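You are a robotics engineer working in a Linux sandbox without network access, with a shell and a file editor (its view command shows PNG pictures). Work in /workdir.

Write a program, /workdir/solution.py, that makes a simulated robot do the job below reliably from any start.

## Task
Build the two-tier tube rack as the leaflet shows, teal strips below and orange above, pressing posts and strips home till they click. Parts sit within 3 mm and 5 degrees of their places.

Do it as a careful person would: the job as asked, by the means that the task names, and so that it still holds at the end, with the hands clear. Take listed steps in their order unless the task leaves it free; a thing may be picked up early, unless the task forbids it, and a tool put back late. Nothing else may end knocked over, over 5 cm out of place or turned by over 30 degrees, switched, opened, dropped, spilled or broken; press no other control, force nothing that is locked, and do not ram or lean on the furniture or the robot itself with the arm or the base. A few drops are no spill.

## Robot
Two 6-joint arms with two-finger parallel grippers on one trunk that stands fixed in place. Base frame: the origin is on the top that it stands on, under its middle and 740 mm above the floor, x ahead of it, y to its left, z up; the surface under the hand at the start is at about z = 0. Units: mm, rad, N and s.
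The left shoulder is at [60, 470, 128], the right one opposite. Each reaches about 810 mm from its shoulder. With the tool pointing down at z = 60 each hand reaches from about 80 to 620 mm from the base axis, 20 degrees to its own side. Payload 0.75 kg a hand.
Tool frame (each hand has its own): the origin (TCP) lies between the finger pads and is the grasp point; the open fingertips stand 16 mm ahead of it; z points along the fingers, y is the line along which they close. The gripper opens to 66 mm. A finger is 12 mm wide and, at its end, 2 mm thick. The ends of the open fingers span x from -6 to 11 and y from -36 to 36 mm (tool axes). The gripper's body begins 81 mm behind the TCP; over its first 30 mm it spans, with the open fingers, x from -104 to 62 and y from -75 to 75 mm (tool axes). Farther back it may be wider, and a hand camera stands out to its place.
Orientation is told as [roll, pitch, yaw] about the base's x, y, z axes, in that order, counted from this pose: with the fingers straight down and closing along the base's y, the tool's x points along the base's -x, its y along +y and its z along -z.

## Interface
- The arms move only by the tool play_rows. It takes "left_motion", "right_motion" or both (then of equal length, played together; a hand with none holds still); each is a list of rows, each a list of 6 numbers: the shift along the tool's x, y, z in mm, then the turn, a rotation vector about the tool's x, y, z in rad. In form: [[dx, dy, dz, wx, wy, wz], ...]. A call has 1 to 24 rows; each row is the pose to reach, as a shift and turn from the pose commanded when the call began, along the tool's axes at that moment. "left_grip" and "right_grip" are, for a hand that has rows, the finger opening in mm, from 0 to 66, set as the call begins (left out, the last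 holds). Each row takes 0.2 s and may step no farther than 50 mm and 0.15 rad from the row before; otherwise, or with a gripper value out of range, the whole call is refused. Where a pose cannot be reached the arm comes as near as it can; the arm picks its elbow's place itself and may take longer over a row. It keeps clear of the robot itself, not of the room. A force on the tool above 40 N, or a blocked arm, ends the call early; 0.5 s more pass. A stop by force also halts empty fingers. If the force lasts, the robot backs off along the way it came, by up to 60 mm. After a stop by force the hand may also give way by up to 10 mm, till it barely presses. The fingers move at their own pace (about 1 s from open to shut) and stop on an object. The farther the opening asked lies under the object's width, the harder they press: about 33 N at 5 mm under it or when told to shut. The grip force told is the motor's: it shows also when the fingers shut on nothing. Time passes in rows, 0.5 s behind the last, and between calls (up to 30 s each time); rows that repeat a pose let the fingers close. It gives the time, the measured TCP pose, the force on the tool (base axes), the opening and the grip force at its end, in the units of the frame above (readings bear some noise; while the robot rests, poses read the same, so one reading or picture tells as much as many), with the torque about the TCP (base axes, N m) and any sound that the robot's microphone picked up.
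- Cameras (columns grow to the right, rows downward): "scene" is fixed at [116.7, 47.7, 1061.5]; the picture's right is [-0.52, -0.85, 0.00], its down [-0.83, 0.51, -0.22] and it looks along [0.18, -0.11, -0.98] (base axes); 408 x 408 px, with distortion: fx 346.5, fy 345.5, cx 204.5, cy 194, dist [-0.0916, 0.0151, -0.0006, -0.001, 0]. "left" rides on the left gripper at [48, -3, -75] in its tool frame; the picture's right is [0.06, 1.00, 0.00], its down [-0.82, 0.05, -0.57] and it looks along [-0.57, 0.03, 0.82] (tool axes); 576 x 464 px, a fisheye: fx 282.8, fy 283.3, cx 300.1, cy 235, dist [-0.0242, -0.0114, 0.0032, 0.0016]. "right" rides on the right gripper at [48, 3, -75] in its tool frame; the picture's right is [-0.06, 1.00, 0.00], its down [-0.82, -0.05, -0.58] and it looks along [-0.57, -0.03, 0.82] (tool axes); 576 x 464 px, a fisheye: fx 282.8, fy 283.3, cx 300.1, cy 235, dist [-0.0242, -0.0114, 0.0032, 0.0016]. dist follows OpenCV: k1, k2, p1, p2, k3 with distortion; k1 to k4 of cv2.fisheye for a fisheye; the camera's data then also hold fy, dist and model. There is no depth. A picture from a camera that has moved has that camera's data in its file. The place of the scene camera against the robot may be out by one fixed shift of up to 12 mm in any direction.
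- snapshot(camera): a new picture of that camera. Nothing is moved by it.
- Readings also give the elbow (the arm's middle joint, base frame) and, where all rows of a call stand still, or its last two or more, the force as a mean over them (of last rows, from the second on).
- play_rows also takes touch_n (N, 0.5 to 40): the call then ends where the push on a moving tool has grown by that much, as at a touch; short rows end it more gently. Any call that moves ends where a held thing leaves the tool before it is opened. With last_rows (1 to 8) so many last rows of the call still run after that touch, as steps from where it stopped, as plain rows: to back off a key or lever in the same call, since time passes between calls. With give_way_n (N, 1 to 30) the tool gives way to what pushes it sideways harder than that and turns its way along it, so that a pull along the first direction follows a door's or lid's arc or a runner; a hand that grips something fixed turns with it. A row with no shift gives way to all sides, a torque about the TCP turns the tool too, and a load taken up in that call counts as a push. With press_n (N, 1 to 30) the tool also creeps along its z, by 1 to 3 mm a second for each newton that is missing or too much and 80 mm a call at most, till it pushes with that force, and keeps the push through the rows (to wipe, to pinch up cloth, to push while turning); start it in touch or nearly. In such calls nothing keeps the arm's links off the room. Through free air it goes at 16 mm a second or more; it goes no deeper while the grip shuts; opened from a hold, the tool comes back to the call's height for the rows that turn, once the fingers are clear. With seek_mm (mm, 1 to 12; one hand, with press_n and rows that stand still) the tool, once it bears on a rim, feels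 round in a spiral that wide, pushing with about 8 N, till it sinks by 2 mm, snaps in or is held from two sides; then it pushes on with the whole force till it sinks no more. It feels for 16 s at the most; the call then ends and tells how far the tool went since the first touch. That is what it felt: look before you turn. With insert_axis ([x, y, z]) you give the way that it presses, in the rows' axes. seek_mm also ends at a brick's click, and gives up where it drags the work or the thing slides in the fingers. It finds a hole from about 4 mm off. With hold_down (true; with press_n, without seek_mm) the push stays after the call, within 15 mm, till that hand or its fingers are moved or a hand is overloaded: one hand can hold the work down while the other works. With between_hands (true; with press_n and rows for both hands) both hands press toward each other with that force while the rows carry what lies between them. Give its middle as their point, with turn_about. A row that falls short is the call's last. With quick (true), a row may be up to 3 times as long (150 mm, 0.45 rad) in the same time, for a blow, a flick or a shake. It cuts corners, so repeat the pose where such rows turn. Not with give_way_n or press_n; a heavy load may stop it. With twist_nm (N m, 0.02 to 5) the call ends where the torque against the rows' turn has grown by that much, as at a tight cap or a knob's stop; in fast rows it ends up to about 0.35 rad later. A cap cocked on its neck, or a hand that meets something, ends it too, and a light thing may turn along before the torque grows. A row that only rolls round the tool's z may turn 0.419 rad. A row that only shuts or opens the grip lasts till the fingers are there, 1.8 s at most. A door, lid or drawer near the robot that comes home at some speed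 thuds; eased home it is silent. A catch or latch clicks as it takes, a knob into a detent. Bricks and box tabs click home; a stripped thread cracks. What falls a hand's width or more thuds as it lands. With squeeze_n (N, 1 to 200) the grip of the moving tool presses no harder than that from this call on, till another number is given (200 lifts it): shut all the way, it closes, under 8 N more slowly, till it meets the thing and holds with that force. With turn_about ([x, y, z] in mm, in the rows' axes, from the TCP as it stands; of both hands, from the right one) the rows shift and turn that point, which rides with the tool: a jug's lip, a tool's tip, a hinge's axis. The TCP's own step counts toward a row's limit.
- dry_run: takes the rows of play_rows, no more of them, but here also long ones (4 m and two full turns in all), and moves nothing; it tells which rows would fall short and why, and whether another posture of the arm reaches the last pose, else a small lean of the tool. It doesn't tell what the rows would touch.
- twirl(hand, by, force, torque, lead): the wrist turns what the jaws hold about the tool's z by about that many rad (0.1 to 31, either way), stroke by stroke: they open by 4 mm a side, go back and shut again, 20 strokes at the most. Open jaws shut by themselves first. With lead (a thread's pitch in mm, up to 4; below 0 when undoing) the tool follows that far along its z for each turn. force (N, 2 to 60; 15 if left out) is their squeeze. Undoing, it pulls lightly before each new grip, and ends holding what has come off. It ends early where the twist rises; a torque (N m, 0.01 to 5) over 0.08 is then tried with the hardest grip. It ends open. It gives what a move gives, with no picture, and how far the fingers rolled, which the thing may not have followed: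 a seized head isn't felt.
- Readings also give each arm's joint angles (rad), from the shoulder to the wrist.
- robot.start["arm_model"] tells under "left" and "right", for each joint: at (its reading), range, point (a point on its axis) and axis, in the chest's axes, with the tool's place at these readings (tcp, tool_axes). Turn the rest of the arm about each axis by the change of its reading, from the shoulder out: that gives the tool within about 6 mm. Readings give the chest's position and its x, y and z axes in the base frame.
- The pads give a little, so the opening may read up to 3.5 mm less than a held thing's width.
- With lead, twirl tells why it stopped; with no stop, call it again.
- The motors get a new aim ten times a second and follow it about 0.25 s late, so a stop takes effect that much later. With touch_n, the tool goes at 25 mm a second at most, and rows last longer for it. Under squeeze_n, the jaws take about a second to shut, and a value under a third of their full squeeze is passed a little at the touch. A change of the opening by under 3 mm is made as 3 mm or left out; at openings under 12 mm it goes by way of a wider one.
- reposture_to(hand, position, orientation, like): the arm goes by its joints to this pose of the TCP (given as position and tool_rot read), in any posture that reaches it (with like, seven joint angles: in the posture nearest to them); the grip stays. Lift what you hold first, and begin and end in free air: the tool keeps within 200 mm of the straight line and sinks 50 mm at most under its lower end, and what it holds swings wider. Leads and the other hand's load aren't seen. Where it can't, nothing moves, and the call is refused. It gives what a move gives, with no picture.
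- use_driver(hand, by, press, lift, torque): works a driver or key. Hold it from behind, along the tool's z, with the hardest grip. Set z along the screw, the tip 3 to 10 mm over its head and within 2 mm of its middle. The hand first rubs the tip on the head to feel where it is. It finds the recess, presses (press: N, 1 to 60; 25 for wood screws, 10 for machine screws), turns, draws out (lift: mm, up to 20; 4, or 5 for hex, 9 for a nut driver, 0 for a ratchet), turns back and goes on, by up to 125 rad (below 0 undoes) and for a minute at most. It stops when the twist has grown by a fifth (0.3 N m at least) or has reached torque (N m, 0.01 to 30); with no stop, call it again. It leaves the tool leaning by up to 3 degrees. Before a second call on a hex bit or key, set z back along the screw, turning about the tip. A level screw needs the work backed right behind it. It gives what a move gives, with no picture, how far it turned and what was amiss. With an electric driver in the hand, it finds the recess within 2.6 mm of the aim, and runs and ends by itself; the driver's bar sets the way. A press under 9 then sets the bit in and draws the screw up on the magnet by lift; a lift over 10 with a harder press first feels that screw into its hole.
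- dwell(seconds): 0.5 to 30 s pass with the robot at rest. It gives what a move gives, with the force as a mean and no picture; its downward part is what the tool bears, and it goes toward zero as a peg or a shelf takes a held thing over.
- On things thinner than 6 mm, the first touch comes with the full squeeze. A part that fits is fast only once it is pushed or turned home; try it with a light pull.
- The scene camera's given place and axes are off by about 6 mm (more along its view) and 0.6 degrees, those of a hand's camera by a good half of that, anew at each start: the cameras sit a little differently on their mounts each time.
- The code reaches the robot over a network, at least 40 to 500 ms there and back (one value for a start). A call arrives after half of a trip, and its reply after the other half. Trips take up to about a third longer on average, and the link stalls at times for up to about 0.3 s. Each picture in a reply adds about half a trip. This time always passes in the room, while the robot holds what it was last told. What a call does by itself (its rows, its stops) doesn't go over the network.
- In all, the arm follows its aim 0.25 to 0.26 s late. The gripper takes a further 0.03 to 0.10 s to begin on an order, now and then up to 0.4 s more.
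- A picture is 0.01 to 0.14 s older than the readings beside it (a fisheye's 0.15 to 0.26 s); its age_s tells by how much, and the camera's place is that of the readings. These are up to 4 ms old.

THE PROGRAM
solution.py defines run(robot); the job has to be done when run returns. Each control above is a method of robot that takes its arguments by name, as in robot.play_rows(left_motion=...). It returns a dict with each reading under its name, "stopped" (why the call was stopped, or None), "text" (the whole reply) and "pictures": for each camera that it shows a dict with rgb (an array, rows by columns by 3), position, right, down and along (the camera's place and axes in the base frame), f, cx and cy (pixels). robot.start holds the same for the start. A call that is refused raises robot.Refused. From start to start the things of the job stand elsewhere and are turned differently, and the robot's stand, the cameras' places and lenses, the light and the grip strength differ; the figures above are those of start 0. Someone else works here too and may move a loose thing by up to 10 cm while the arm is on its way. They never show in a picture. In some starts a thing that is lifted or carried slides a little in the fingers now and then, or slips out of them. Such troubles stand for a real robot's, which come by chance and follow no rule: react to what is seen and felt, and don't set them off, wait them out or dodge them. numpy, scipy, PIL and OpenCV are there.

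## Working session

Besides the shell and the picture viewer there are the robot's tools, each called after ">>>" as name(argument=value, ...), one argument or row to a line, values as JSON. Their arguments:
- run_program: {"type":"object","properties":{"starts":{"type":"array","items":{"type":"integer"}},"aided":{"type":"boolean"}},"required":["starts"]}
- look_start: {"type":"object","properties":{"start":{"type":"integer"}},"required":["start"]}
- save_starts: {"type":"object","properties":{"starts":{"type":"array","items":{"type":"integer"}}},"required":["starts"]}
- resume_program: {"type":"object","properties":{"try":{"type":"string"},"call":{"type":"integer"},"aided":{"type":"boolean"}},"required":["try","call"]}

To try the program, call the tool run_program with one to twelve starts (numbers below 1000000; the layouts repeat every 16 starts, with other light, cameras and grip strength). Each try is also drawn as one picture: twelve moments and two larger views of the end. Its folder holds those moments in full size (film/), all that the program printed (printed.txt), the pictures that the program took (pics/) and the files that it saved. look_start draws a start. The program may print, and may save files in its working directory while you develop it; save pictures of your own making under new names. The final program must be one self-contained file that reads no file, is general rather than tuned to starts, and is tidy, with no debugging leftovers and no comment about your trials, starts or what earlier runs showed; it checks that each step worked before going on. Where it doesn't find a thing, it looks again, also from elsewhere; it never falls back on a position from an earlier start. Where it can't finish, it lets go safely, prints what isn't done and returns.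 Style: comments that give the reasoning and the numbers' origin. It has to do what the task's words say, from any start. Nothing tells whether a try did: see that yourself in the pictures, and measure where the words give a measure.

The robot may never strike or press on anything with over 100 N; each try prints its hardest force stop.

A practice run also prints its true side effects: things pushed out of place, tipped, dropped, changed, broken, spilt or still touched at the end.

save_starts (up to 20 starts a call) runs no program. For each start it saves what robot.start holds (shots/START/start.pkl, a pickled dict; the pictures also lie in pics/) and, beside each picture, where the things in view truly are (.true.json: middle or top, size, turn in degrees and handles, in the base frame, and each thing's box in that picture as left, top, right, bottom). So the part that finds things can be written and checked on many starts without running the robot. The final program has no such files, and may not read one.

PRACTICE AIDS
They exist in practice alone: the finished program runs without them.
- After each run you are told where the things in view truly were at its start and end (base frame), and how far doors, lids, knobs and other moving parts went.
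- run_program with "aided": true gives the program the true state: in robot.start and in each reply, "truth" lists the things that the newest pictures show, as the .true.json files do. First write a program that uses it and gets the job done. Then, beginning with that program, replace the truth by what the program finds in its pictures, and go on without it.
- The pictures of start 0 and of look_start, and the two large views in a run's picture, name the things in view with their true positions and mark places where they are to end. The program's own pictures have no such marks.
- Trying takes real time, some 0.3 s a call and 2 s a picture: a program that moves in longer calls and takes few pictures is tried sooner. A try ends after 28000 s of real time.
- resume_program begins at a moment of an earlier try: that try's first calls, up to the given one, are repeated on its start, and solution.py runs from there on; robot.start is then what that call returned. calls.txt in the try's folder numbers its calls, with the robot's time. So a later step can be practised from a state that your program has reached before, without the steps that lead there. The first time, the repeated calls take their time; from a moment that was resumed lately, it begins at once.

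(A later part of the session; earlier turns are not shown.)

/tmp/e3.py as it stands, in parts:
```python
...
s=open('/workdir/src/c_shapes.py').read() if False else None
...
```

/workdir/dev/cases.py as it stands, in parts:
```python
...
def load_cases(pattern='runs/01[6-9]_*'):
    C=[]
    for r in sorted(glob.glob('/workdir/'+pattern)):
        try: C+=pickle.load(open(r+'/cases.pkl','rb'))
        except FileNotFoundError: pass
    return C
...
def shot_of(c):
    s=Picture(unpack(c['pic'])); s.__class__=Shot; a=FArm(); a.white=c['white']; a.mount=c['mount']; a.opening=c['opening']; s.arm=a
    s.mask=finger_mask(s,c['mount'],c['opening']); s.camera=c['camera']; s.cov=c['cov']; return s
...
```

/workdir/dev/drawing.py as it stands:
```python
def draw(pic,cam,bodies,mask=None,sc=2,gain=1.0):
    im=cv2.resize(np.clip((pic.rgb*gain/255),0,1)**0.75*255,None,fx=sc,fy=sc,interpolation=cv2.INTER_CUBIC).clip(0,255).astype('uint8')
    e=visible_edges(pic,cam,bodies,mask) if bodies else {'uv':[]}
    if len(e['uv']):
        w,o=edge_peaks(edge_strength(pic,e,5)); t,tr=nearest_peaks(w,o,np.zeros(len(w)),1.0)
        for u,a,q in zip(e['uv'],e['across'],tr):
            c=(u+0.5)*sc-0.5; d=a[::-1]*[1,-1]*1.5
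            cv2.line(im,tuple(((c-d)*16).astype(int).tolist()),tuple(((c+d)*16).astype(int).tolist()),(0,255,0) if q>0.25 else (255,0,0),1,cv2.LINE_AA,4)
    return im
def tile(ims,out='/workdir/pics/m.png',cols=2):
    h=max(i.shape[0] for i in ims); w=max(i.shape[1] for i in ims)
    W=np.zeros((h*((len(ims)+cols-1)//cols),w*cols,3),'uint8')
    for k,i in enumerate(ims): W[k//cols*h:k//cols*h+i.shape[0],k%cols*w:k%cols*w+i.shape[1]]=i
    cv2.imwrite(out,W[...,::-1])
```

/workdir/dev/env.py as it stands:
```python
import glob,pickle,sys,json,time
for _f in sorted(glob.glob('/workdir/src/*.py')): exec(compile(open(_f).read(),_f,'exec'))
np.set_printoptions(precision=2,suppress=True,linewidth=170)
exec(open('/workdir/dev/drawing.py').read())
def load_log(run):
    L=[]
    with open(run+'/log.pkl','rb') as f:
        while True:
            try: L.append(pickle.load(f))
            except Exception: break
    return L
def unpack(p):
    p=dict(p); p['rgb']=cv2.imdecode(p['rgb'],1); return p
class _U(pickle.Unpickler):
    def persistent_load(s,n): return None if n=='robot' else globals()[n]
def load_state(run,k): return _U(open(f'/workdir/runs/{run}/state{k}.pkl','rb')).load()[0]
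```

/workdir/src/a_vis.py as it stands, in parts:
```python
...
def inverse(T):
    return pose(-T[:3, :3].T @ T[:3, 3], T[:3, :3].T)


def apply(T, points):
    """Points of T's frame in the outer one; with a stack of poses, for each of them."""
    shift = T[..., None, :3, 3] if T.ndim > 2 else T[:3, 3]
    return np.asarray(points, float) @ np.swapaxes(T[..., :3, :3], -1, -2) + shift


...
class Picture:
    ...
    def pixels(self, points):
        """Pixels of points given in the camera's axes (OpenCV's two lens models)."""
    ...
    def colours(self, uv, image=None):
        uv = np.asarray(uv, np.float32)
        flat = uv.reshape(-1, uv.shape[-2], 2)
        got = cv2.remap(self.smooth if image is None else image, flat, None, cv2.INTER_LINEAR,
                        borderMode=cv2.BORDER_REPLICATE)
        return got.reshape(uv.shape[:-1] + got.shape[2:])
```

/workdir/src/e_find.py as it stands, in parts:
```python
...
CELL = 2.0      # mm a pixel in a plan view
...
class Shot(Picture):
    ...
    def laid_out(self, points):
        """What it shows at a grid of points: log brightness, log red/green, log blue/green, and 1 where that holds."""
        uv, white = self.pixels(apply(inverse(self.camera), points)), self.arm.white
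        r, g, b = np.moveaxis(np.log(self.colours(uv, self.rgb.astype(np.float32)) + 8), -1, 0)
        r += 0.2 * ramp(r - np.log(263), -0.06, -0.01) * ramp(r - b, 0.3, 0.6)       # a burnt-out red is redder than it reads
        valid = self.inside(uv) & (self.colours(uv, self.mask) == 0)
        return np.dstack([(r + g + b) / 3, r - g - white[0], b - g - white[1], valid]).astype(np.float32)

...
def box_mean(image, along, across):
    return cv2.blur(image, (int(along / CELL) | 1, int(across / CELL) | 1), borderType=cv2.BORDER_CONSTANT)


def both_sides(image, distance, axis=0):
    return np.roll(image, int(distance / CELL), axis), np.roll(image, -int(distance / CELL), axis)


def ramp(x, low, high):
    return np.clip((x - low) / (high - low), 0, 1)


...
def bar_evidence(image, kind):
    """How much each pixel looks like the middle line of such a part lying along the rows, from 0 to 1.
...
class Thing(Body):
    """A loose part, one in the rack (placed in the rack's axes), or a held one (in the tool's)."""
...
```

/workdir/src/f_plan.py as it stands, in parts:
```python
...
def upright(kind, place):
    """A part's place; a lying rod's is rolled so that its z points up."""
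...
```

```bash
cd /workdir && awk '$1>130 && $1<=300' runs/019_start48/debug.txt | grep -v "  rod \| sink \| rack \|    tube -\?1" | cut -c1-175 | head -75
```

```text
132     refit 0.89 [ 0.   0.3 -0. ] [163.9 138.    8.2] [ 1.4 -0. ]
137     at grasp [-0.5  0.4  0.5] [ 1.5 -7.1 -3.4] 24.1
138     closed 11.5 33.0 [-0.5  0.6  0.6]
141     load  (71, 0.52, 11, array([ 0.1, -0.1,  0.2, -0.1, -0.1,  0.2])) (71, 0.51, 11, array([ 0.2, -0.1,  1.3, -0. ,  0.5,  0.2]))
143     load  (71, 0.72, 16, array([ 0.1,  0.1,  0.3,  0.1,  0.1, -0.1])) (70, 0.71, 15, array([-0.3,  0.1,  2.3,  0. ,  0.9, -0.1]))
149     tube down 2.3 3.0 [3.2 0.4 2.3] [3.2 0.  2.3] [-4.8  5.6  8.3]
153     pockets []
153 tube [1.3 0.7 1.7 1.7 1.2 0.8 1.1 0.5 1. ] right [ 594.8 -349.6    7.9] cost 0.5 seat [  0.  -56.   23.6] grasp [ 0.  0. -1.] [ 3.3  0.  10.8]
156     refit 0.82 [ -4.5 -40.8   0.2] [ 590.3 -390.4    8.1] [ 1.6 -0. ]
158     refit 0.88 [-0.5 -0.  -2.3] [ 589.8 -390.4    5.9] [ 0.6 -0. ]
160     refit 0.83 [0. 0. 0.] [ 589.8 -390.4    5.9] [0.6 0. ]
162     at grasp [ 0.2 -0.   0.4] [1.4 0.2 3.7] 24.1
163     closed 11.5 33.1 [ 0.1 -0.1 -0.1]
167     load  (67, 0.48, 9, array([-0. , -0.2, -0.1, -0. ,  0.2, -0.1])) (67, 0.51, 10, array([ 0.6, -0.3,  0.5, -0. ,  0.7, -0.1]))
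169     load  (67, 0.48, 7, array([ 0.1, -0. ,  0.2, -0. ,  0.1,  0.1])) (66, 0.61, 11, array([-0.7, -0. , -0.1, -0. ,  2.3,  0.1]))
176     tube down -1.1 3.0 [ 5.1 -0.8 -1.5] [ 5.1  0.2 -0.7] [2.9 4.3 7.3]
180     pockets [(-56, -1), (-56, -1)]
182     pockets [(-56, -2), (-56, -2)]
182 SETBACK a tube is not in its pockets
183 tube [ 1.5  0.8  1.7  1.7  1.2  0.8  1.1  1.  -2.9] right [407.1 -69.2  30.6] cost 3.5 seat [ 0.  28.  23.6] grasp [ 0.2  0.  -1. ] [ 1.   0.  13.4]
185     refit 0.22 [ 9.4 -3.8 10. ] [416.6 -72.9  40.6] [2.2 0. ]
185 SETBACK a tube is no longer where it was
190 tube [1.3 0.7 1.7 1.7 1.2 0.8 1.1 1. ] right [ 262.3 -260.5   23. ] cost 0.7 seat [  0.  -56.   23.6] grasp [ 0.  0. -1.] [3.3 0.  7. ]
192     refit 0.9 [-0.1  0.4 -0.6] [ 262.2 -260.1   22.5] [-0.3  0. ]
194     refit 0.97 [ 0.  -0.5 -0. ] [ 262.2 -260.6   22.5] [-0.1 -0. ]
197     refit 0.97 [-0.  -0.5  0.5] [ 262.2 -261.1   23. ] [0.5 0. ]
199     at grasp [ 0.6 -0.   0.6] [-0.8  2.4  3.8] 24.1
200     closed 11.5 33.5 [0.8 0.6 0.5]
203     load  (65, 0.63, 14, array([ 0. , -0.2,  0.1,  0.2, -0.1, -0.1])) (65, 0.65, 14, array([-0.4, -0.2,  0.4,  0.2, -0. , -0.1]))
205     load  (65, 0.68, 16, array([-0. , -0. ,  0.1,  0. ,  0.1,  0. ])) (65, 0.63, 16, array([-0.4, -0. ,  1.2,  0. ,  0.7,  0. ]))
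212     tube down 14.0 4.0 [-0.6  1.6 14.5] [-0.6  3.5 13.5] [ 3.3  3.8 11.9]
219     tube down 20.1 4.0 [ 4.1  2.1 23. ] [ 4.2  2.8 17. ] [-2.6 -2.9  4.8]
223     load SLID (65, 0.48, 7, array([ 0. ,  0. ,  0.1, -0. ,  0.1, -0. ])) (67, 0.63, 14, array([-0.8,  0. , -2.5, -0. ,  2.6, -0. ]))
225     load  (65, 0.62, 14, array([-0.3, -0. ,  2.2,  0. ,  1. ,  0. ])) (65, 0.66, 15, array([ 0.3,  0. ,  4.5, -0. ,  2.2,  0. ]))
233     tube down 12.4 5.0 [-0.4  3.  11.9] [-0.4  2.7 12.8] [-3.6 -3.   7.5]
240     tube down 12.8 5.0 [-5.9  2.2 14. ] [-5.8  3.8 11.5] [ 0.6 -0.1  9. ]
242 SETBACK a tube does not go in
245     load  (66, 0.42, 8, array([ 0. , -0. , -0.8,  0. , -0.2,  0. ])) (67, 0.52, 11, array([-0.3, -0. , -0.9,  0. , -1.5,  0. ]))
253 tube [1.3 1.7 1.7 1.2 0.8 1.1 1.  0.6] right [164.3  80.6   8.8] cost 0.6 seat [  0.  -56.   23.6] grasp [ 0.2  0.  -1. ] [ 1.2  0.  12. ]
255     refit 0.84 [ 2.5  2.3 -1.9] [166.8  82.9   6.8] [-0.1  0. ]
257     refit 0.82 [ 1.  -1.1  1.1] [167.9  81.7   7.9] [-1.1  0. ]
259     refit 0.6 [-1.  -0.8 -0.7] [166.8  80.9   7.3] [ 0.4 -0. ]
262     at grasp [-0.2  0.4 -0.1] [ -2.7 -14.9   0.2] 24.1
263     closed 11.5 33.6 [-0.1  0.5 -0.1]
266     load  (65, 0.69, 20, array([-0.3,  0.2, -0.4,  0.1,  0.4,  0.2])) (65, 0.71, 20, array([-0.9,  0.2,  0.4,  0.1,  0.7,  0.2]))
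268     load  (65, 0.49, 11, array([-0.1, -0. ,  0.1, -0. ,  0.1, -0. ])) (65, 0.54, 12, array([ 0.1, -0.1,  2.6, -0. ,  1.5,  0. ]))
274     tube down 13.2 1.0 [ 0.8  1.7 13.9] [ 0.8  2.3 12.5] [-6.5 -8.9  6.4]
281     tube down 19.1 1.0 [ 6.6  1.9 22.1] [ 6.6  0.8 15.9] [-7.3 -8.   4.8]
285     load  (65, 0.4, 6, array([ 0. , -0. ,  0.1, -0. ,  0.1,  0. ])) (66, 0.41, 7, array([ 0.4, -0. ,  1.8, -0. ,  0.9,  0. ]))
287     load  (65, 0.43, 5, array([ 0., -0.,  0., -0.,  0., -0.])) (66, 0.39, 7, array([ 0.7, -0. ,  1.3, -0. , -1. , -0. ]))
294     tube down 12.3 1.0 [ 1.4  1.2 12.1] [ 1.4 -0.5 12.4] [2.4 1.4 7.6]
```

```bash
cd /workdir && cat dev/replay.py; cat dev/cases.py; cat dev/v11.py | head -40; awk '$1>=153 && $1<=160' runs/019_start48/debug.txt | cut -c1-150; cat dev/dist.py | head -30
```

```text
# python3 dev/replay.py RUN : replays a run with its own solution.py and saves the vision cases
import sys,os,pickle,copy,tempfile,numpy as np,cv2
run_dir=os.path.abspath('/workdir/runs/'+sys.argv[1])
L=[]
with open(run_dir+'/log.pkl','rb') as f:
    while True:
        try: L.append(pickle.load(f))
        except Exception: break
def unpack(r):
    r=dict(r)
    if r.get('pictures'): r['pictures']={k:dict(v,rgb=cv2.imdecode(v['rgb'],1)) for k,v in r['pictures'].items()}
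    return r
class Refused(Exception): pass
class End(BaseException): pass
class Fake:
    Refused=Refused
    def __init__(s): s.start=unpack(L[0][2]); s.n=0
    def __getattr__(s,name):
        def call(**kw):
            s.n+=1
            if s.n>=len(L) or L[s.n][0]!=name: raise End(f'{s.n} {name}')
            return unpack(L[s.n][2])
        return call
src=open(run_dir+'/solution.py').read().split('# ---- development only')[0]
G={'__name__':'sol'}; exec(compile(src,'sol','exec'),G)
G['say']=lambda *a:None
fake=Fake(); cases=[]
def common(job,shot):
    arm=shot.arm
    n=fake.n
    while L[n][0]!='snapshot': n-=1
    return dict(run=sys.argv[1],n=n,side=arm.side,camera=shot.camera.copy(),cov=shot.cov.copy(),mount=arm.mount.copy(),opening=arm.opening,white=arm.white.copy(),tool=arm.true_pose(),
        rack=job.calibration.rack,loose=[(t.kind,t.place.copy()) for t in job.loose],built=[(t.kind,t.place.copy()) for t in job.built],truth=L[n][2].get('truth'),pic=L[n][2]['pictures'][arm.side])
J=G['Job']
_r,_s=J.refit,J.sight_load
def refit(job,thing,shot,*a,**k):
    c=common(job,shot); c.update(what='refit',kind=thing.kind,place=thing.place.copy(),index=job.loose.index(thing),args=a,ok=False); cases.append(c)
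    x=_r(job,thing,shot,*a,**k); c.update(ok=True,after=thing.place.copy()); return x
def sight_load(job,arm,shot):
    c=common(job,shot); c.update(what='load',kind=arm.load.kind,place=arm.load.place.copy(),lcov=arm.load.cov.copy(),lid=id(arm.load)); cases.append(c); keep.append(arm.load)
    x=_s(job,arm,shot); c.update(after=arm.load.place.copy()); return x
keep=[]
_k=J.sight_rack
def sight_rack(job,shot,others=(),least=50):
    x=_k(job,shot,others,least)
    if job.built or others:
        c=common(job,shot); c.update(what='rack',kind=others[0].kind if others else None,ok=x,loaded=shot.arm.load and shot.arm.load.kind,least=least,place=others[0].place.copy() if others else None); cases.append(c)
    return x
J.sight_rack=sight_rack
J.refit,J.sight_load=refit,sight_load
cv2.setNumThreads(1)
try: G['run'](fake)
except End as e: print('end at',e,'of',len(L))
print(sys.argv[1],len(cases),fake.n,len(L))
pickle.dump(cases,open(run_dir+'/cases.pkl','wb'))
exec(open('/workdir/dev/env.py').read())
cv2.setNumThreads(1)
def load_cases(pattern='runs/01[6-9]_*'):
    C=[]
    for r in sorted(glob.glob('/workdir/'+pattern)):
        try: C+=pickle.load(open(r+'/cases.pkl','rb'))
        except FileNotFoundError: pass
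    return C
class FArm: pass
def shot_of(c):
    s=Picture(unpack(c['pic'])); s.__class__=Shot; a=FArm(); a.white=c['white']; a.mount=c['mount']; a.opening=c['opening']; s.arm=a
    s.mask=finger_mask(s,c['mount'],c['opening']); s.camera=c['camera']; s.cov=c['cov']; return s
def world_of(c):
    w=World.__new__(World); w.calibration=Calibration(); w.calibration.set_rack(c['rack'],(1,1,.01))
    w.loose=[Thing(k,p) for k,p in c['loose']]; w.built=[Thing(k,p) for k,p in c['built']]; return w
def true_of(c,centre,word='tube'):
    T=[t for t in c['truth'] if word in t['name']]
    if not T: return None
    t=min(T,key=lambda t:np.linalg.norm(np.array(t['centre'])-centre)); return t
exec(open('/workdir/dev/cases.py').read())
C=[c for c in load_cases() if c['what']=='refit' and c['kind']=='orange strip']
seen=set()
for c in C:
    shot=shot_of(c); p=c.get('after',c['place']); g=grid_of(np.linspace(-66,66,23),[-7.5,7.5],[8]).reshape(2,-1,3); im=shot.laid_out(apply(p,g)); ok=im[...,3]>0.99
    rgb=shot.colours(shot.pixels(apply(inverse(shot.camera)@p,g)))[ok]
    sh=trace_bar(shot,'orange strip',p,0,2)[1]
    if sh<0.6 and (c['run'],round(p[0,3],-1)) not in seen: seen.add((c['run'],round(p[0,3],-1))); print(c['run'],c['n'],round(sh,2),np.percentile(im[ok][:,1],[20,50,80]),np.percentile(im[ok][:,2],[20,50,80]),np.median(rgb,0).round(),c['white'])
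print(len(C))
153     rack 377 0.75 0.7 [-0.1  1.   0.7]
153     pockets []
153 tube [1.3 0.7 1.7 1.7 1.2 0.8 1.1 0.5 1. ] right [ 594.8 -349.6    7.9] cost 0.5 seat [  0.  -56.   23.6] grasp [ 0.  0. -1.] [ 3.3  0.  10.8]
156       rod 2 2 [0. 0.]
156     refit 0.82 [ -4.5 -40.8   0.2] [ 590.3 -390.4    8.1] [ 1.6 -0. ]
158       rod 2 2 [0. 0.]
158     refit 0.88 [-0.5 -0.  -2.3] [ 589.8 -390.4    5.9] [ 0.6 -0. ]
160       rod 2 2 [0. 0.]
160     refit 0.83 [0. 0. 0.] [ 589.8 -390.4    5.9] [0.6 0. ]
# python3 dev/dist.py RUN... : slides in the hand, and things that moved while not held
exec(open('/workdir/dev/env.py').read())
import os
for run in sys.argv[1:]:
    run=os.path.basename(run); L=load_log('runs/'+run)
    ks=[k for k in range(7) if os.path.exists(f'runs/{run}/state{k}.pkl')]
    if not ks: continue
    job=load_state(run,min(ks[-1],2)); print('==',run,len(L))
    base=[t for t in L[0][2]['truth'] if 'base' in t['name']][0]
    off=np.r_[load_state(run,0).calibration.rack[:2,3]-base['centre'][:2],0]
    known=[(t['name'],np.array(t['centre']),t['yaw']) for t in L[0][2]['truth']]; rel={}; held={}
    for i,(n,kw,r) in enumerate(L):
        if 'left_position' not in r or not r.get('truth'): continue
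        tools={}
        for arm in job.arms:
            arm.note(r); tools[arm.side]=arm.true_pose()
            if 7<arm.opening<21 and r[arm.side+'_grip_force']>15:
                T=[t for t in r['truth'] if 'base' not in t['name']]
                def gap(t): return np.linalg.norm(apply(inverse(tools[arm.side]),t['centre']+off)-[3,0,10]-(Z@tools[arm.side][:3,:3])*(-45 if 'post' in t['name'] else 0))
                if not T: continue
                t=min(T,key=gap)
                if gap(t)>30: continue
                p=apply(inverse(tools[arm.side]),t['centre']+off)
                if arm.side in rel and rel[arm.side][2]==t['name']:
                    d=p-rel[arm.side][0]
                    if np.hypot(d[0],d[2])>3.8: print(' ',i,'slid',t['name'][-4:],d.round(),'down',(-tools[arm.side][2,:3]).round(1),'since',rel[arm.side][1],'dz',round(r[arm.side+'_position'][2]-L[rel[arm.side][1]][2][arm.side+'_position'][2]))
                rel[arm.side]=(p,i,t['name'])
            else: rel.pop(arm.side,None)
        for t in r['truth']:
            c=np.array(t['centre']); same=[k for k in known if k[0]==t['name']]
```

```bash
cd /workdir && (for r in runs/019_start*; do echo $(basename $r); done | xargs -P 2 -n 1 python3 dev/replay.py) 2>&1 | tail -30
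```

```text
The rack is built.
019_start49 204 834 835
Not done: a tube could not be put in (a tube does not go in). Not built in: 8 x tube, 4 x post, 2 x teal strip, 2 x orange strip, 2 x rail.
019_start48 185 907 908
Not done: a teal strip could not be put in (the fingers did not close on the part). Not built in: 5 x tube, 4 x post, 1 x teal strip, 2 x orange strip, 2 x rail.
019_start50 84 436 437
The rack is built.
019_start51 218 870 871
The rack is built.
019_start52 216 862 863
The rack is built.
019_start53 188 805 806
The rack is built.
019_start57 172 690 691
Not done: a post could not be put in (a post is no longer where it was). Not built in: 5 x tube, 4 x post, 2 x orange strip, 2 x rail.
019_start54 88 429 430
The rack is built.
019_start58 199 780 781
The rack is built.
019_start61 249 1002 1003
The rack is built.
019_start62 215 855 856
The rack is built.
019_start63 183 733 734
```

```bash
cd /workdir && cat > dev/v12.py <<'E'
exec(open('/workdir/dev/cases.py').read())
C=[c for c in load_cases('runs/019_start48') if c['what']=='refit' and c['n'] in (46,156,110,121)]
ims=[]
for c in C:
    shot=shot_of(c); p=upright('tube',c['place'])
    x, y = np.meshgrid(np.arange(-220, 220.1, CELL), np.arange(-60, 60.1, CELL))
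    pts=apply(p, np.dstack([x, y, 0 * x]))
    im=shot.laid_out(pts); rgb=shot.colours(shot.pixels(apply(inverse(shot.camera),pts)))
    ev=bar_evidence(im,'tube')*(im[...,3]>0.99)
    print(c['n'],c['white'],np.median(im[:10,:,1]),np.median(im[:10,:,2]),np.median(im[29:32,70:150,1]),np.median(im[29:32,70:150,2]))
    ims.append(np.vstack([rgb,np.dstack([ev*255]*3)]).astype(np.uint8))
Image.fromarray(np.vstack([np.hstack(ims[:2]),np.hstack(ims[2:])])).resize((221*2*3,61*4*3)).save('pics/m.png')
E
python3 dev/v12.py; cat dev/env.py
```

```text
46 [ 0.06 -0.05] -0.010091066 -0.091879845 0.03274584 -0.046604156
110 [ 0.06 -0.05] -0.017127275 -0.08668065 -0.0042448044 -0.044184685
121 [ 0.06 -0.05] -0.0022389889 -0.09653854 0.030079842 -0.041105032
156 [ 0.08 -0.06] -0.043859005 -0.043848515 -0.051341295 -0.032045007
import glob,pickle,sys,json,time
for _f in sorted(glob.glob('/workdir/src/*.py')): exec(compile(open(_f).read(),_f,'exec'))
np.set_printoptions(precision=2,suppress=True,linewidth=170)
exec(open('/workdir/dev/drawing.py').read())
def load_log(run):
    L=[]
    with open(run+'/log.pkl','rb') as f:
        while True:
            try: L.append(pickle.load(f))
            except Exception: break
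    return L
def unpack(p):
    p=dict(p); p['rgb']=cv2.imdecode(p['rgb'],1); return p
class _U(pickle.Unpickler):
    def persistent_load(s,n): return None if n=='robot' else globals()[n]
def load_state(run,k): return _U(open(f'/workdir/runs/{run}/state{k}.pkl','rb')).load()[0]Traceback (most recent call last):
  File "/workdir/dev/v12.py", line 12, in <module>
    Image.fromarray(np.vstack([np.hstack(ims[:2]),np.hstack(ims[2:])])).resize((221*2*3,61*4*3)).save('pics/m.png')
    ^^^^^
NameError: name 'Image' is not defined
```

View /workdir/pics/m.png

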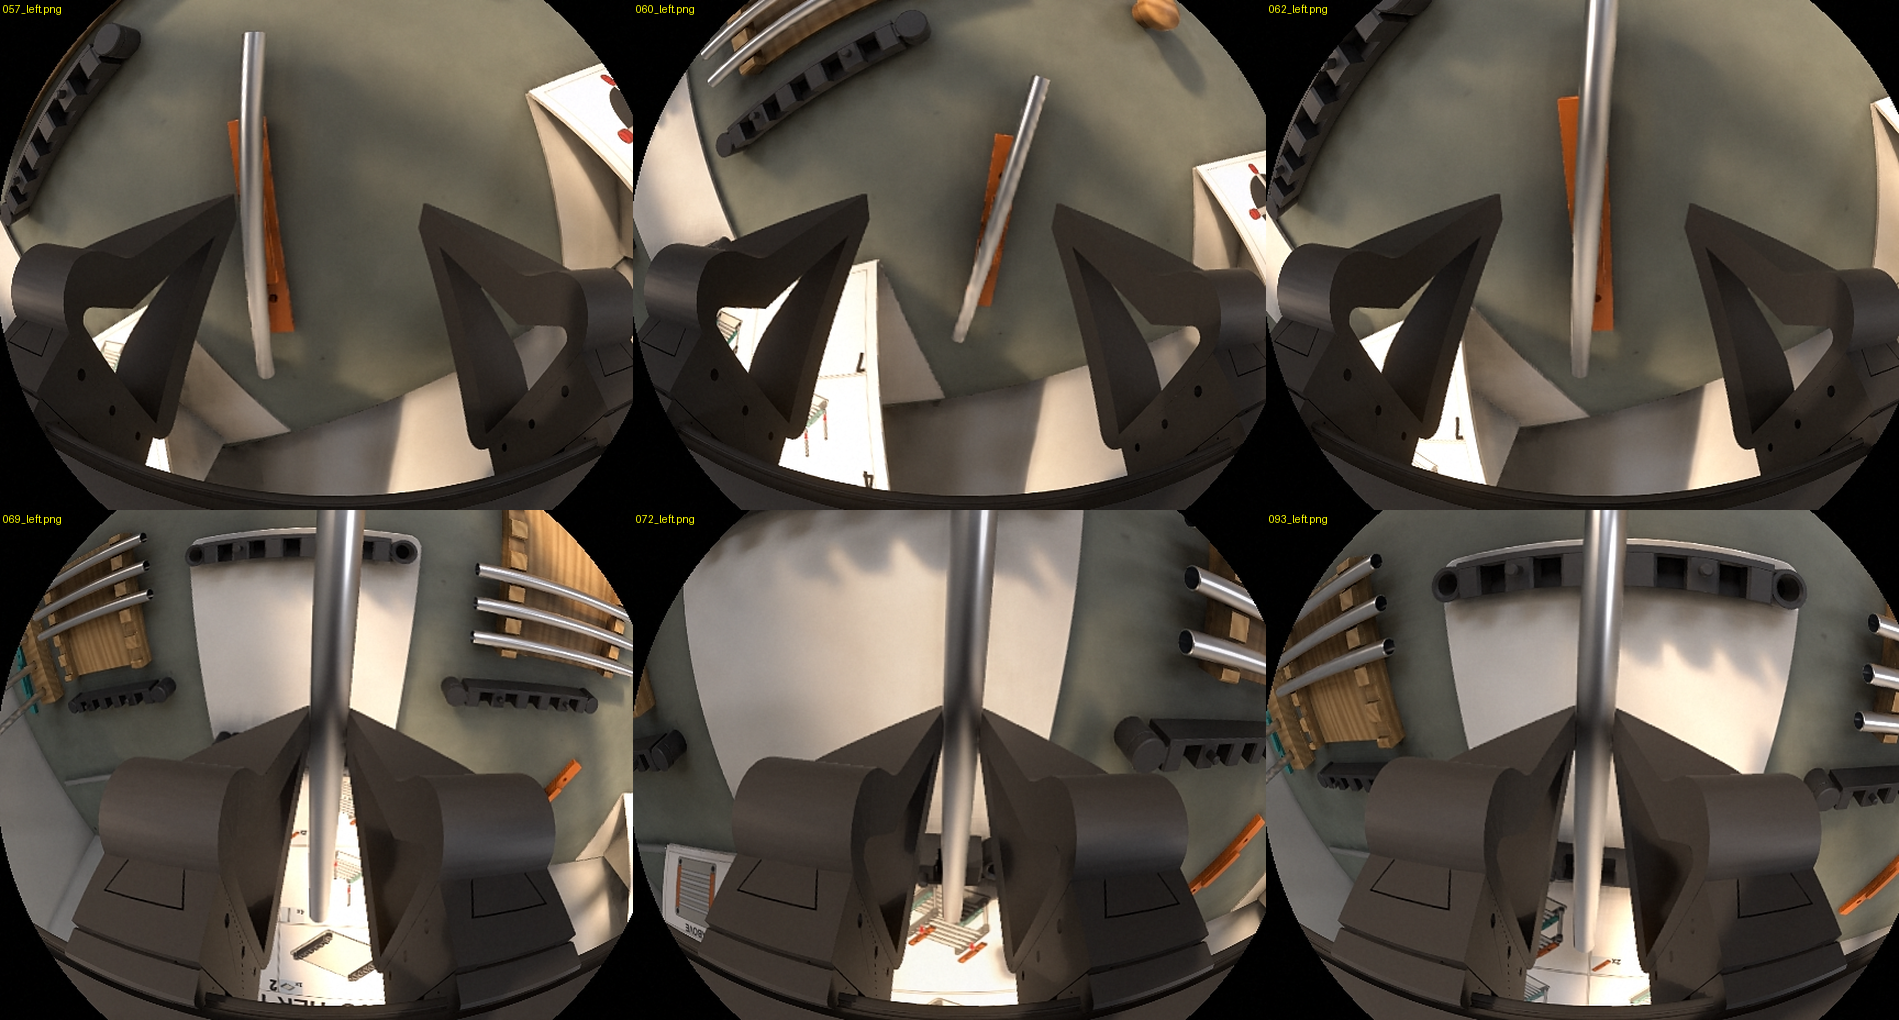

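```bash
cd /workdir && echo "from PIL import Image" >> dev/env.py && python3 dev/v12.py >/dev/null && echo ok
```

```text
ok
```

View /workdir/pics/m.png

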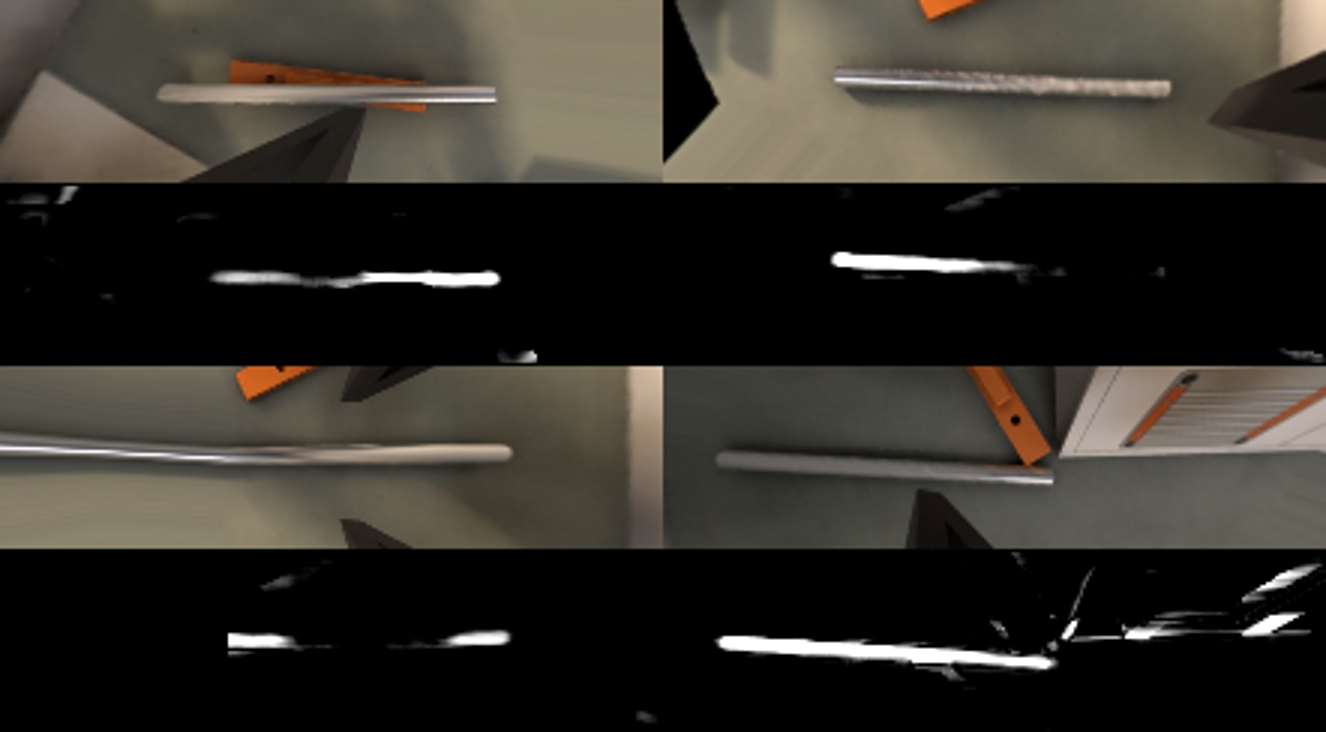

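```bash
cd /workdir && cat > dev/v13.py <<'E'
exec(open('/workdir/dev/cases.py').read())
# rectified strips round the true tubes, for tuning the evidence
C=[c for c in load_cases() if c['what']=='refit' and c['kind']=='tube']
D=[]
for c in C:
    shot=shot_of(c); p=upright('tube',c.get('after',c['place']))
    x, y = np.meshgrid(np.arange(-220, 220.1, CELL), np.arange(-90, 90.1, CELL))
    im=shot.laid_out(apply(p, np.dstack([x, y, 0 * x])))
    others=[Thing(k,q) for i,(k,q) in enumerate(c['loose']) if k=='tube']+[Thing(k,c['rack']@q) for k,q in c['built'] if k=='tube']
    g=apply(p, np.dstack([x, y, 0 * x])); free=np.ones(x.shape,bool)
    for o in others:
        l=apply(inverse(o.place),g); free&=np.hypot(np.maximum(np.abs(l[...,0])-113,0),l[...,1])>24
    D.append((c['run'],c['n'],c['ok'],im.astype(np.float16),free))
pickle.dump(D,open('/tmp/tubes.pkl','wb')); print(len(D))
E
python3 dev/v13.py
cat > dev/v14.py <<'E'
exec(open('/workdir/dev/env.py').read())
D=pickle.load(open('/tmp/tubes.pkl','rb'))
def ev(image,lo,hi,mode):
    core = box_mean(image, 10, 6)
    light, red, blue = core[..., 0], core[..., 1], core[..., 2]
    def bright(s):
        if mode==0: return ramp(np.abs(light - s[..., 0]), 0.15, 0.35) * ramp(blue, -0.03, 0.01)
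        if mode==1: return ramp(np.abs(light - s[..., 0]), 0.15, 0.35) * ramp(blue-s[...,2], -0.02, 0.02)
        if mode==2: return ramp(np.abs(light - s[..., 0]), 0.15, 0.35) * np.maximum(ramp(blue, -0.03, 0.01),ramp(blue-s[...,2], -0.01, 0.03))
        if mode==3: return ramp(np.abs(light - s[..., 0]), 0.15, 0.35) * np.maximum(ramp(blue, -0.03, 0.01),ramp(blue+red-s[...,2]-s[...,1], 0.0, 0.05))
        if mode>=4: return ramp(np.abs(light - s[..., 0]), 0.15, 0.35) * ramp(blue, -0.03, 0.01)
    def col(s):
        if mode<4: return ramp(blue - s[..., 2], 0.02, 0.07)
        if mode==4: return np.maximum(ramp(blue - s[..., 2], 0.02, 0.07),ramp(blue+red-s[...,2]-s[...,1], 0.03, 0.08)*ramp(blue-s[...,2], -0.03, 0.0))
        if mode==5: return ramp(blue+0.7*red-s[...,2]-0.7*s[...,1], 0.025, 0.075)
    sides = [np.max([col(s), ramp(np.abs(red - s[..., 1]), 0.12, 0.25), bright(s)], axis=0) for s in both_sides(core, 12)]
    around = np.minimum(*both_sides(light, 22))
    return (np.minimum(*sides) * ramp(blue, lo, hi) * ramp(np.abs(red), 0.25, 0.12) * ramp(light - around, -0.6, -0.35))
for lo,hi,mode in [(-.12,-.04,0),(-.2,-.1,0),(-.2,-.1,1),(-.2,-.1,2),(-.2,-.1,3),(-.2,-.1,4),(-.2,-.1,5),(-.26,-.14,5)]:
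    P,N=[],[]
    for run,n,ok,im,free in D[::2]:
        im=im.astype(np.float32); valid=(box_mean(im[..., 3], 10, 26) > 0.99).astype(np.float32); valid[:12]=0; valid[-12:]=0
        e=ev(im,lo,hi,mode)*valid
        if ok: P.append(max(e[r,58:163].sum()/max(valid[r,58:163].sum(),20) for r in (44,45,46)))
        N.append(box_mean(e*free,226,2).max())
    print(lo,hi,mode,'true',np.percentile(P,[0,1,5,20,50]),'false',np.percentile(N,[50,80,95,99,100]))
E
python3 dev/v14.py
```

```text
766
-0.12 -0.04 0 true [0.45 0.64 0.88 0.99 1.  ] false [0.06 0.14 0.24 0.38 0.45]
-0.2 -0.1 0 true [0.45 0.64 0.88 0.99 1.  ] false [0.06 0.15 0.24 0.41 0.49]
-0.2 -0.1 1 true [0.33 0.62 0.93 0.99 1.  ] false [0.06 0.15 0.25 0.34 0.5 ]
-0.2 -0.1 2 true [0.45 0.7  0.95 1.   1.  ] false [0.08 0.17 0.26 0.41 0.49]
-0.2 -0.1 3 true [0.45 0.73 0.95 1.   1.  ] false [0.07 0.16 0.25 0.41 0.49]
-0.2 -0.1 4 true [0.45 0.83 0.98 1.   1.  ] false [0.09 0.17 0.26 0.43 0.49]
-0.2 -0.1 5 true [0.33 0.81 0.96 1.   1.  ] false [0.08 0.16 0.24 0.39 0.49]
-0.26 -0.14 5 true [0.33 0.81 0.96 1.   1.  ] false [0.08 0.16 0.24 0.39 0.49]
```

```bash
cd /workdir && python3 dev/dist.py runs/019_start{49,50,51,52,53,54,57,58,61,62,63} 2>&1 | cut -c1-130 | head -70
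cat > /tmp/c.py <<'E'
import re,glob,collections
H=collections.Counter()
for f in glob.glob('/workdir/runs/019_*/debug.txt'):
    seq=[]; last=None
    for l in open(f):
        m=re.match(r'\d+\s+rod (\d) (\d)',l)
        if m: last=int(m[2])-2; continue
        if 'refit' in l and last is not None: seq.append(last)
        last=None
        if 'at grasp' in l:
            if len(seq)>=3: H[tuple(seq[-3:])]+=1
            seq=[]
print(H)
E
python3 /tmp/c.py
```

```text
== 019_start49 835
  178 slid tube [-5.  5. -4.] down [-0.2 -0.1  1. ] since 177 dz 81
  366 slid post [4. 4. 4.] down [-0.4 -0.1  0.9] since 365 dz 16
  435 slid post [ 0. -1.  7.] down [-0.2  0.   1. ] since 434 dz 48
  436 slid post [7. 1. 0.] down [-0.3  0.1  1. ] since 435 dz 83
  466 slid post [ 2. -1. -5.] down [-0.1 -0.   1. ] since 465 dz -6
  479 slid post [ 7.  5. -1.] down [-0.3 -0.2  0.9] since 478 dz 100
  580 slid rail [ 5. -6. -0.] down [0.2 0.2 1. ] since 579 dz 221
  755 new place tube [ 259. -239.   52.] nearest known [ 259. -240.    6.] hand at 75
== 019_start50 437
== 019_start51 871
  477 slid rail [-4.  3.  2.] down [-0.2 -0.1  1. ] since 476 dz 213
== 019_start52 863
  55 slid tube [-5. -2.  0.] down [ 0.2 -0.2  1. ] since 54 dz 135
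  74 new place post [ 444. -439.   71.] nearest known [ 398. -434.   71.] hand at 355
  410 slid post [4. 2. 0.] down [-0.2 -0.   1. ] since 409 dz 73
  524 slid post [-6. -2. -2.] down [-0.4 -0.2  0.9] since 523 dz 43
  780 slid tube [6. 5. 1.] down [-0.6 -0.   0.8] since 779 dz 276
== 019_start53 806
  285 slid post [ 4.  0. -2.] down [-0.8  0.   0.6] since 284 dz -5
== 019_start54 430
  224 new place post [ 220. -573.   73.] nearest known [ 220. -540.   71.] hand at 197
  224 new place post [ 266. -572.   73.] nearest known [ 266. -539.   71.] hand at 151
  224 new place post [ 312. -570.   73.] nearest known [ 311. -538.   71.] hand at 106
  226 new place post [ 208. -633.   15.] nearest known [ 220. -573.   73.] hand at 188
  226 new place post [ 255. -633.   15.] nearest known [ 208. -633.   15.] hand at 142
  226 new place post [ 299. -635.   15.] nearest known [ 255. -633.   15.] hand at 100
  231 new place post [ 207. -633.   21.] nearest known [ 208. -633.   15.] hand at 191
  231 new place post [ 253. -633.   30.] nearest known [ 255. -633.   15.] hand at 145
  231 new place post [ 296. -635.   37.] nearest known [ 299. -635.   15.] hand at 101
  232 new place post [ 193. -451.   75.] nearest known [ 220. -540.   71.] hand at 220
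  232 new place post [ 189. -401.   72.] nearest known [ 193. -451.   75.] hand at 171
  232 new place post [ 186. -364.   63.] nearest known [ 189. -401.   72.] hand at 138
  401 new place post [ 188. -365.   57.] nearest known [ 186. -364.   63.] hand at 286
  415 new place post [ 195. -400.   70.] nearest known [ 189. -401.   72.] hand at 266
== 019_start57 691
  55 slid tube [ 3. -4.  2.] down [-0.2 -0.2  1. ] since 54 dz 200
  91 slid tube [ 5. -0. -1.] down [ 0. -0.  1.] since 90 dz 161
  292 slid post [-6.  2. -2.] down [-0.2 -0.   1. ] since 291 dz 18
  321 slid post [-6.  2. -1.] down [-0.2 -0.   1. ] since 320 dz 59
  371 slid post [-6. -2. -1.] down [-0.3  0.1  0.9] since 370 dz 69
  417 slid rail [-0. -1.  4.] down [ 0. -0.  1.] since 416 dz 46
  650 slid rail [-0. -0. -5.] down [-0. -0.  1.] since 649 dz -5
== 019_start58 781
  70 new place post [ 335. -474.   71.] nearest known [ 289. -471.   71.] hand at 282
  97 new place trip [ 286. -121.    7.] nearest known [557. 271.   7.] hand at 436
  270 slid rail [ 3. -2.  3.] down [0.3 0.  0.9] since 269 dz -2
  374 slid post [4. 1. 2.] down [-0.1  0.   1. ] since 373 dz 123
  408 slid post [-4. -4.  2.] down [ 0.2 -0.   1. ] since 407 dz 41
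== 019_start61 1003
  73 new place post [ 411. -513.   71.] nearest known [ 370. -492.   71.] hand at 337
  510 slid post [ 3. -2.  3.] down [-0.3  0.   0.9] since 509 dz 77
  541 slid post [-5.  0. -1.] down [-0.2  0.2  1. ] since 540 dz 40
  630 slid rail [4. 0. 0.] down [-0.4 -0.2  0.9] since 629 dz 14
== 019_start62 856
  165 slid tube [-6. -0. -3.] down [-0.3  0.   1. ] since 164 dz 33
  816 slid rail [ 1.  0. -4.] down [0. 0. 1.] since 815 dz -4
== 019_start63 734
Counter({(2, 2, 1): 109, (2, 2, 0): 3, (2, 1, 1): 3, (0, 0, 0): 2, (1, -1, 0): 1, (1, 0, 1): 1, (1, 2, 1): 1, (2, 2, 2): 1})
```

```bash
cd /workdir && awk '$1>=219 && $1<=245' runs/019_start54/debug.txt | grep -v "  rod \| sink " | cut -c1-190 | head -40; cat dev/a5.py | head -20; python3 dev/a5.py 019_start54 220 233 | cut -c1-200; ls runs/019_start54/film | tr '\n' ' '
```

```text
219       eased [0.7 0.8 1.7] [0.8 0.8 0.5] [-9.2 13.9 -1.9] True 10.8
221 teal strip [27.2] right [ 391.6 -638.8    0.1] cost 27.2 seat [-105.     0.    30.5] grasp [ 0.  0. -1.] [ 3.3  0.  24.7]
221   relay True 8.0 right [ 165. -240.    0.]
225       edges 114 0.78
225     refit 0.95 [1. 1. 1.] [ 392.6 -637.8    1.1] [-0.2  0.4]
227       edges 86 0.8
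227     refit 0.93 [-0.9  0.1 -0.1] [ 391.7 -637.6    1. ] [0.1 0.4]
229     at grasp [ 0.1  0.3 -0.1] [0.1 0.2 9.1] 65.8
230     closed 54.8 33.2 [ 0.6 -0.6 -0.1]
234     load  (73, 0.7, 36, array([-0.2, -0.2, -0.6, -0.5, -0. , -0. ])) (70, 0.44, 22, array([-0.2, -0.4, -0.7, -3.9, -0. , -0. ]))
242 teal strip [0.2] right [ 166.3 -240.9    0.3] cost 0.2 seat [-105.     0.    30.5] grasp [ 0.  0. -1.] [ 3.3  0.  24.7]
244       edges 114 0.96
244     refit 0.92 [4.  1.2 0.2] [ 170.2 -239.6    0.5] [-0.1 -0.6]
exec(open('/workdir/dev/env.py').read())
L=load_log('runs/'+sys.argv[1]); a,b=map(int,sys.argv[2:4])
for i in range(a,min(b+1,len(L))):
    n,kw,r=L[i]; s='left' if 'left_motion' in kw or 'left' in (kw.get('camera'),kw.get('hand')) else 'right'
    if n=='snapshot': print(i,'snap'); continue
    print(i,n[:4],s[0],len(kw.get(s+'_motion',[])),np.round(r.get(s+'_position')).astype(int),np.array(r[s+'_joint angles'])[[0,1,3,4,5,6]],np.round(r.get(s+'_ft_force')).astype(int),r.get(s+'_grip_width'),(r['stopped'] or '')[8:70],[l[:60] for l in r['text'].split('\n') if 'heard' in l or 'leant' in l or 'touch' in l or 'reach' in l])
220 play l 2 [394   8  54] [ 0.99  0.78  0.95 -0.14  1.32 -2.29] [ 2 -3  2] 21.8  []
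221 play l 4 [394   5 102] [ 0.99  0.77  0.81 -0.13  1.46 -2.3 ] [ 6 -9 -1] 21.8  []
222 play l 24 [228 430 333] [ 0.25 -0.56  1.72 -0.01  1.94 -0.16] [ 4 -1  5] 21.8  []
223 play l 1 [211 439 331] [ 0.21 -0.62  1.76 -0.01  1.97 -0.07] [ 4 -1  6] 21.8  []
224 play r 13 [ 421 -584   78] [-0.14  0.11  2.   -0.4   0.95 -1.43] [2 0 3] 65.7  []
225 snap
226 play r 4 [ 397 -632   57] [-0.23  0.18  2.   -0.5   0.99 -1.47] [-9  3  2] 65.7  []
227 snap
228 play r 4 [ 397 -632   38] [-0.23  0.22  2.01 -0.51  0.94 -1.43] [ 3 -1  4] 65.7  []
229 play r 3 [ 397 -632   28] [-0.23  0.24  2.03 -0.53  0.91 -1.41] [0 0 9] 65.8  []
230 play r 3 [ 398 -632   29] [-0.23  0.24  2.03 -0.53  0.91 -1.41] [-1  1 10] 54.8  []
231 play r 4 [ 397 -632   73] [-0.23  0.15  1.98 -0.48  1.03 -1.49] [-2  0 -8] 54.8  []
232 play r 24 [ 167 -232  110] [ 1.41 -0.11  2.17 -0.36  1.31 -0.93] [1 1 3] 54.8  []
233 play r 3 [ 167 -230   60] [ 1.42 -0.01  2.25 -0.39  1.15 -0.87] [1 1 4] 54.8  []
00_0s.png 01_25s.png 02_50s.png 03_110s.png 04_141s.png 05_185s.png 06_232s.png 07_287s.png 08_361s.png 09_476s.png 10_593s.png 11_708s.png 
```

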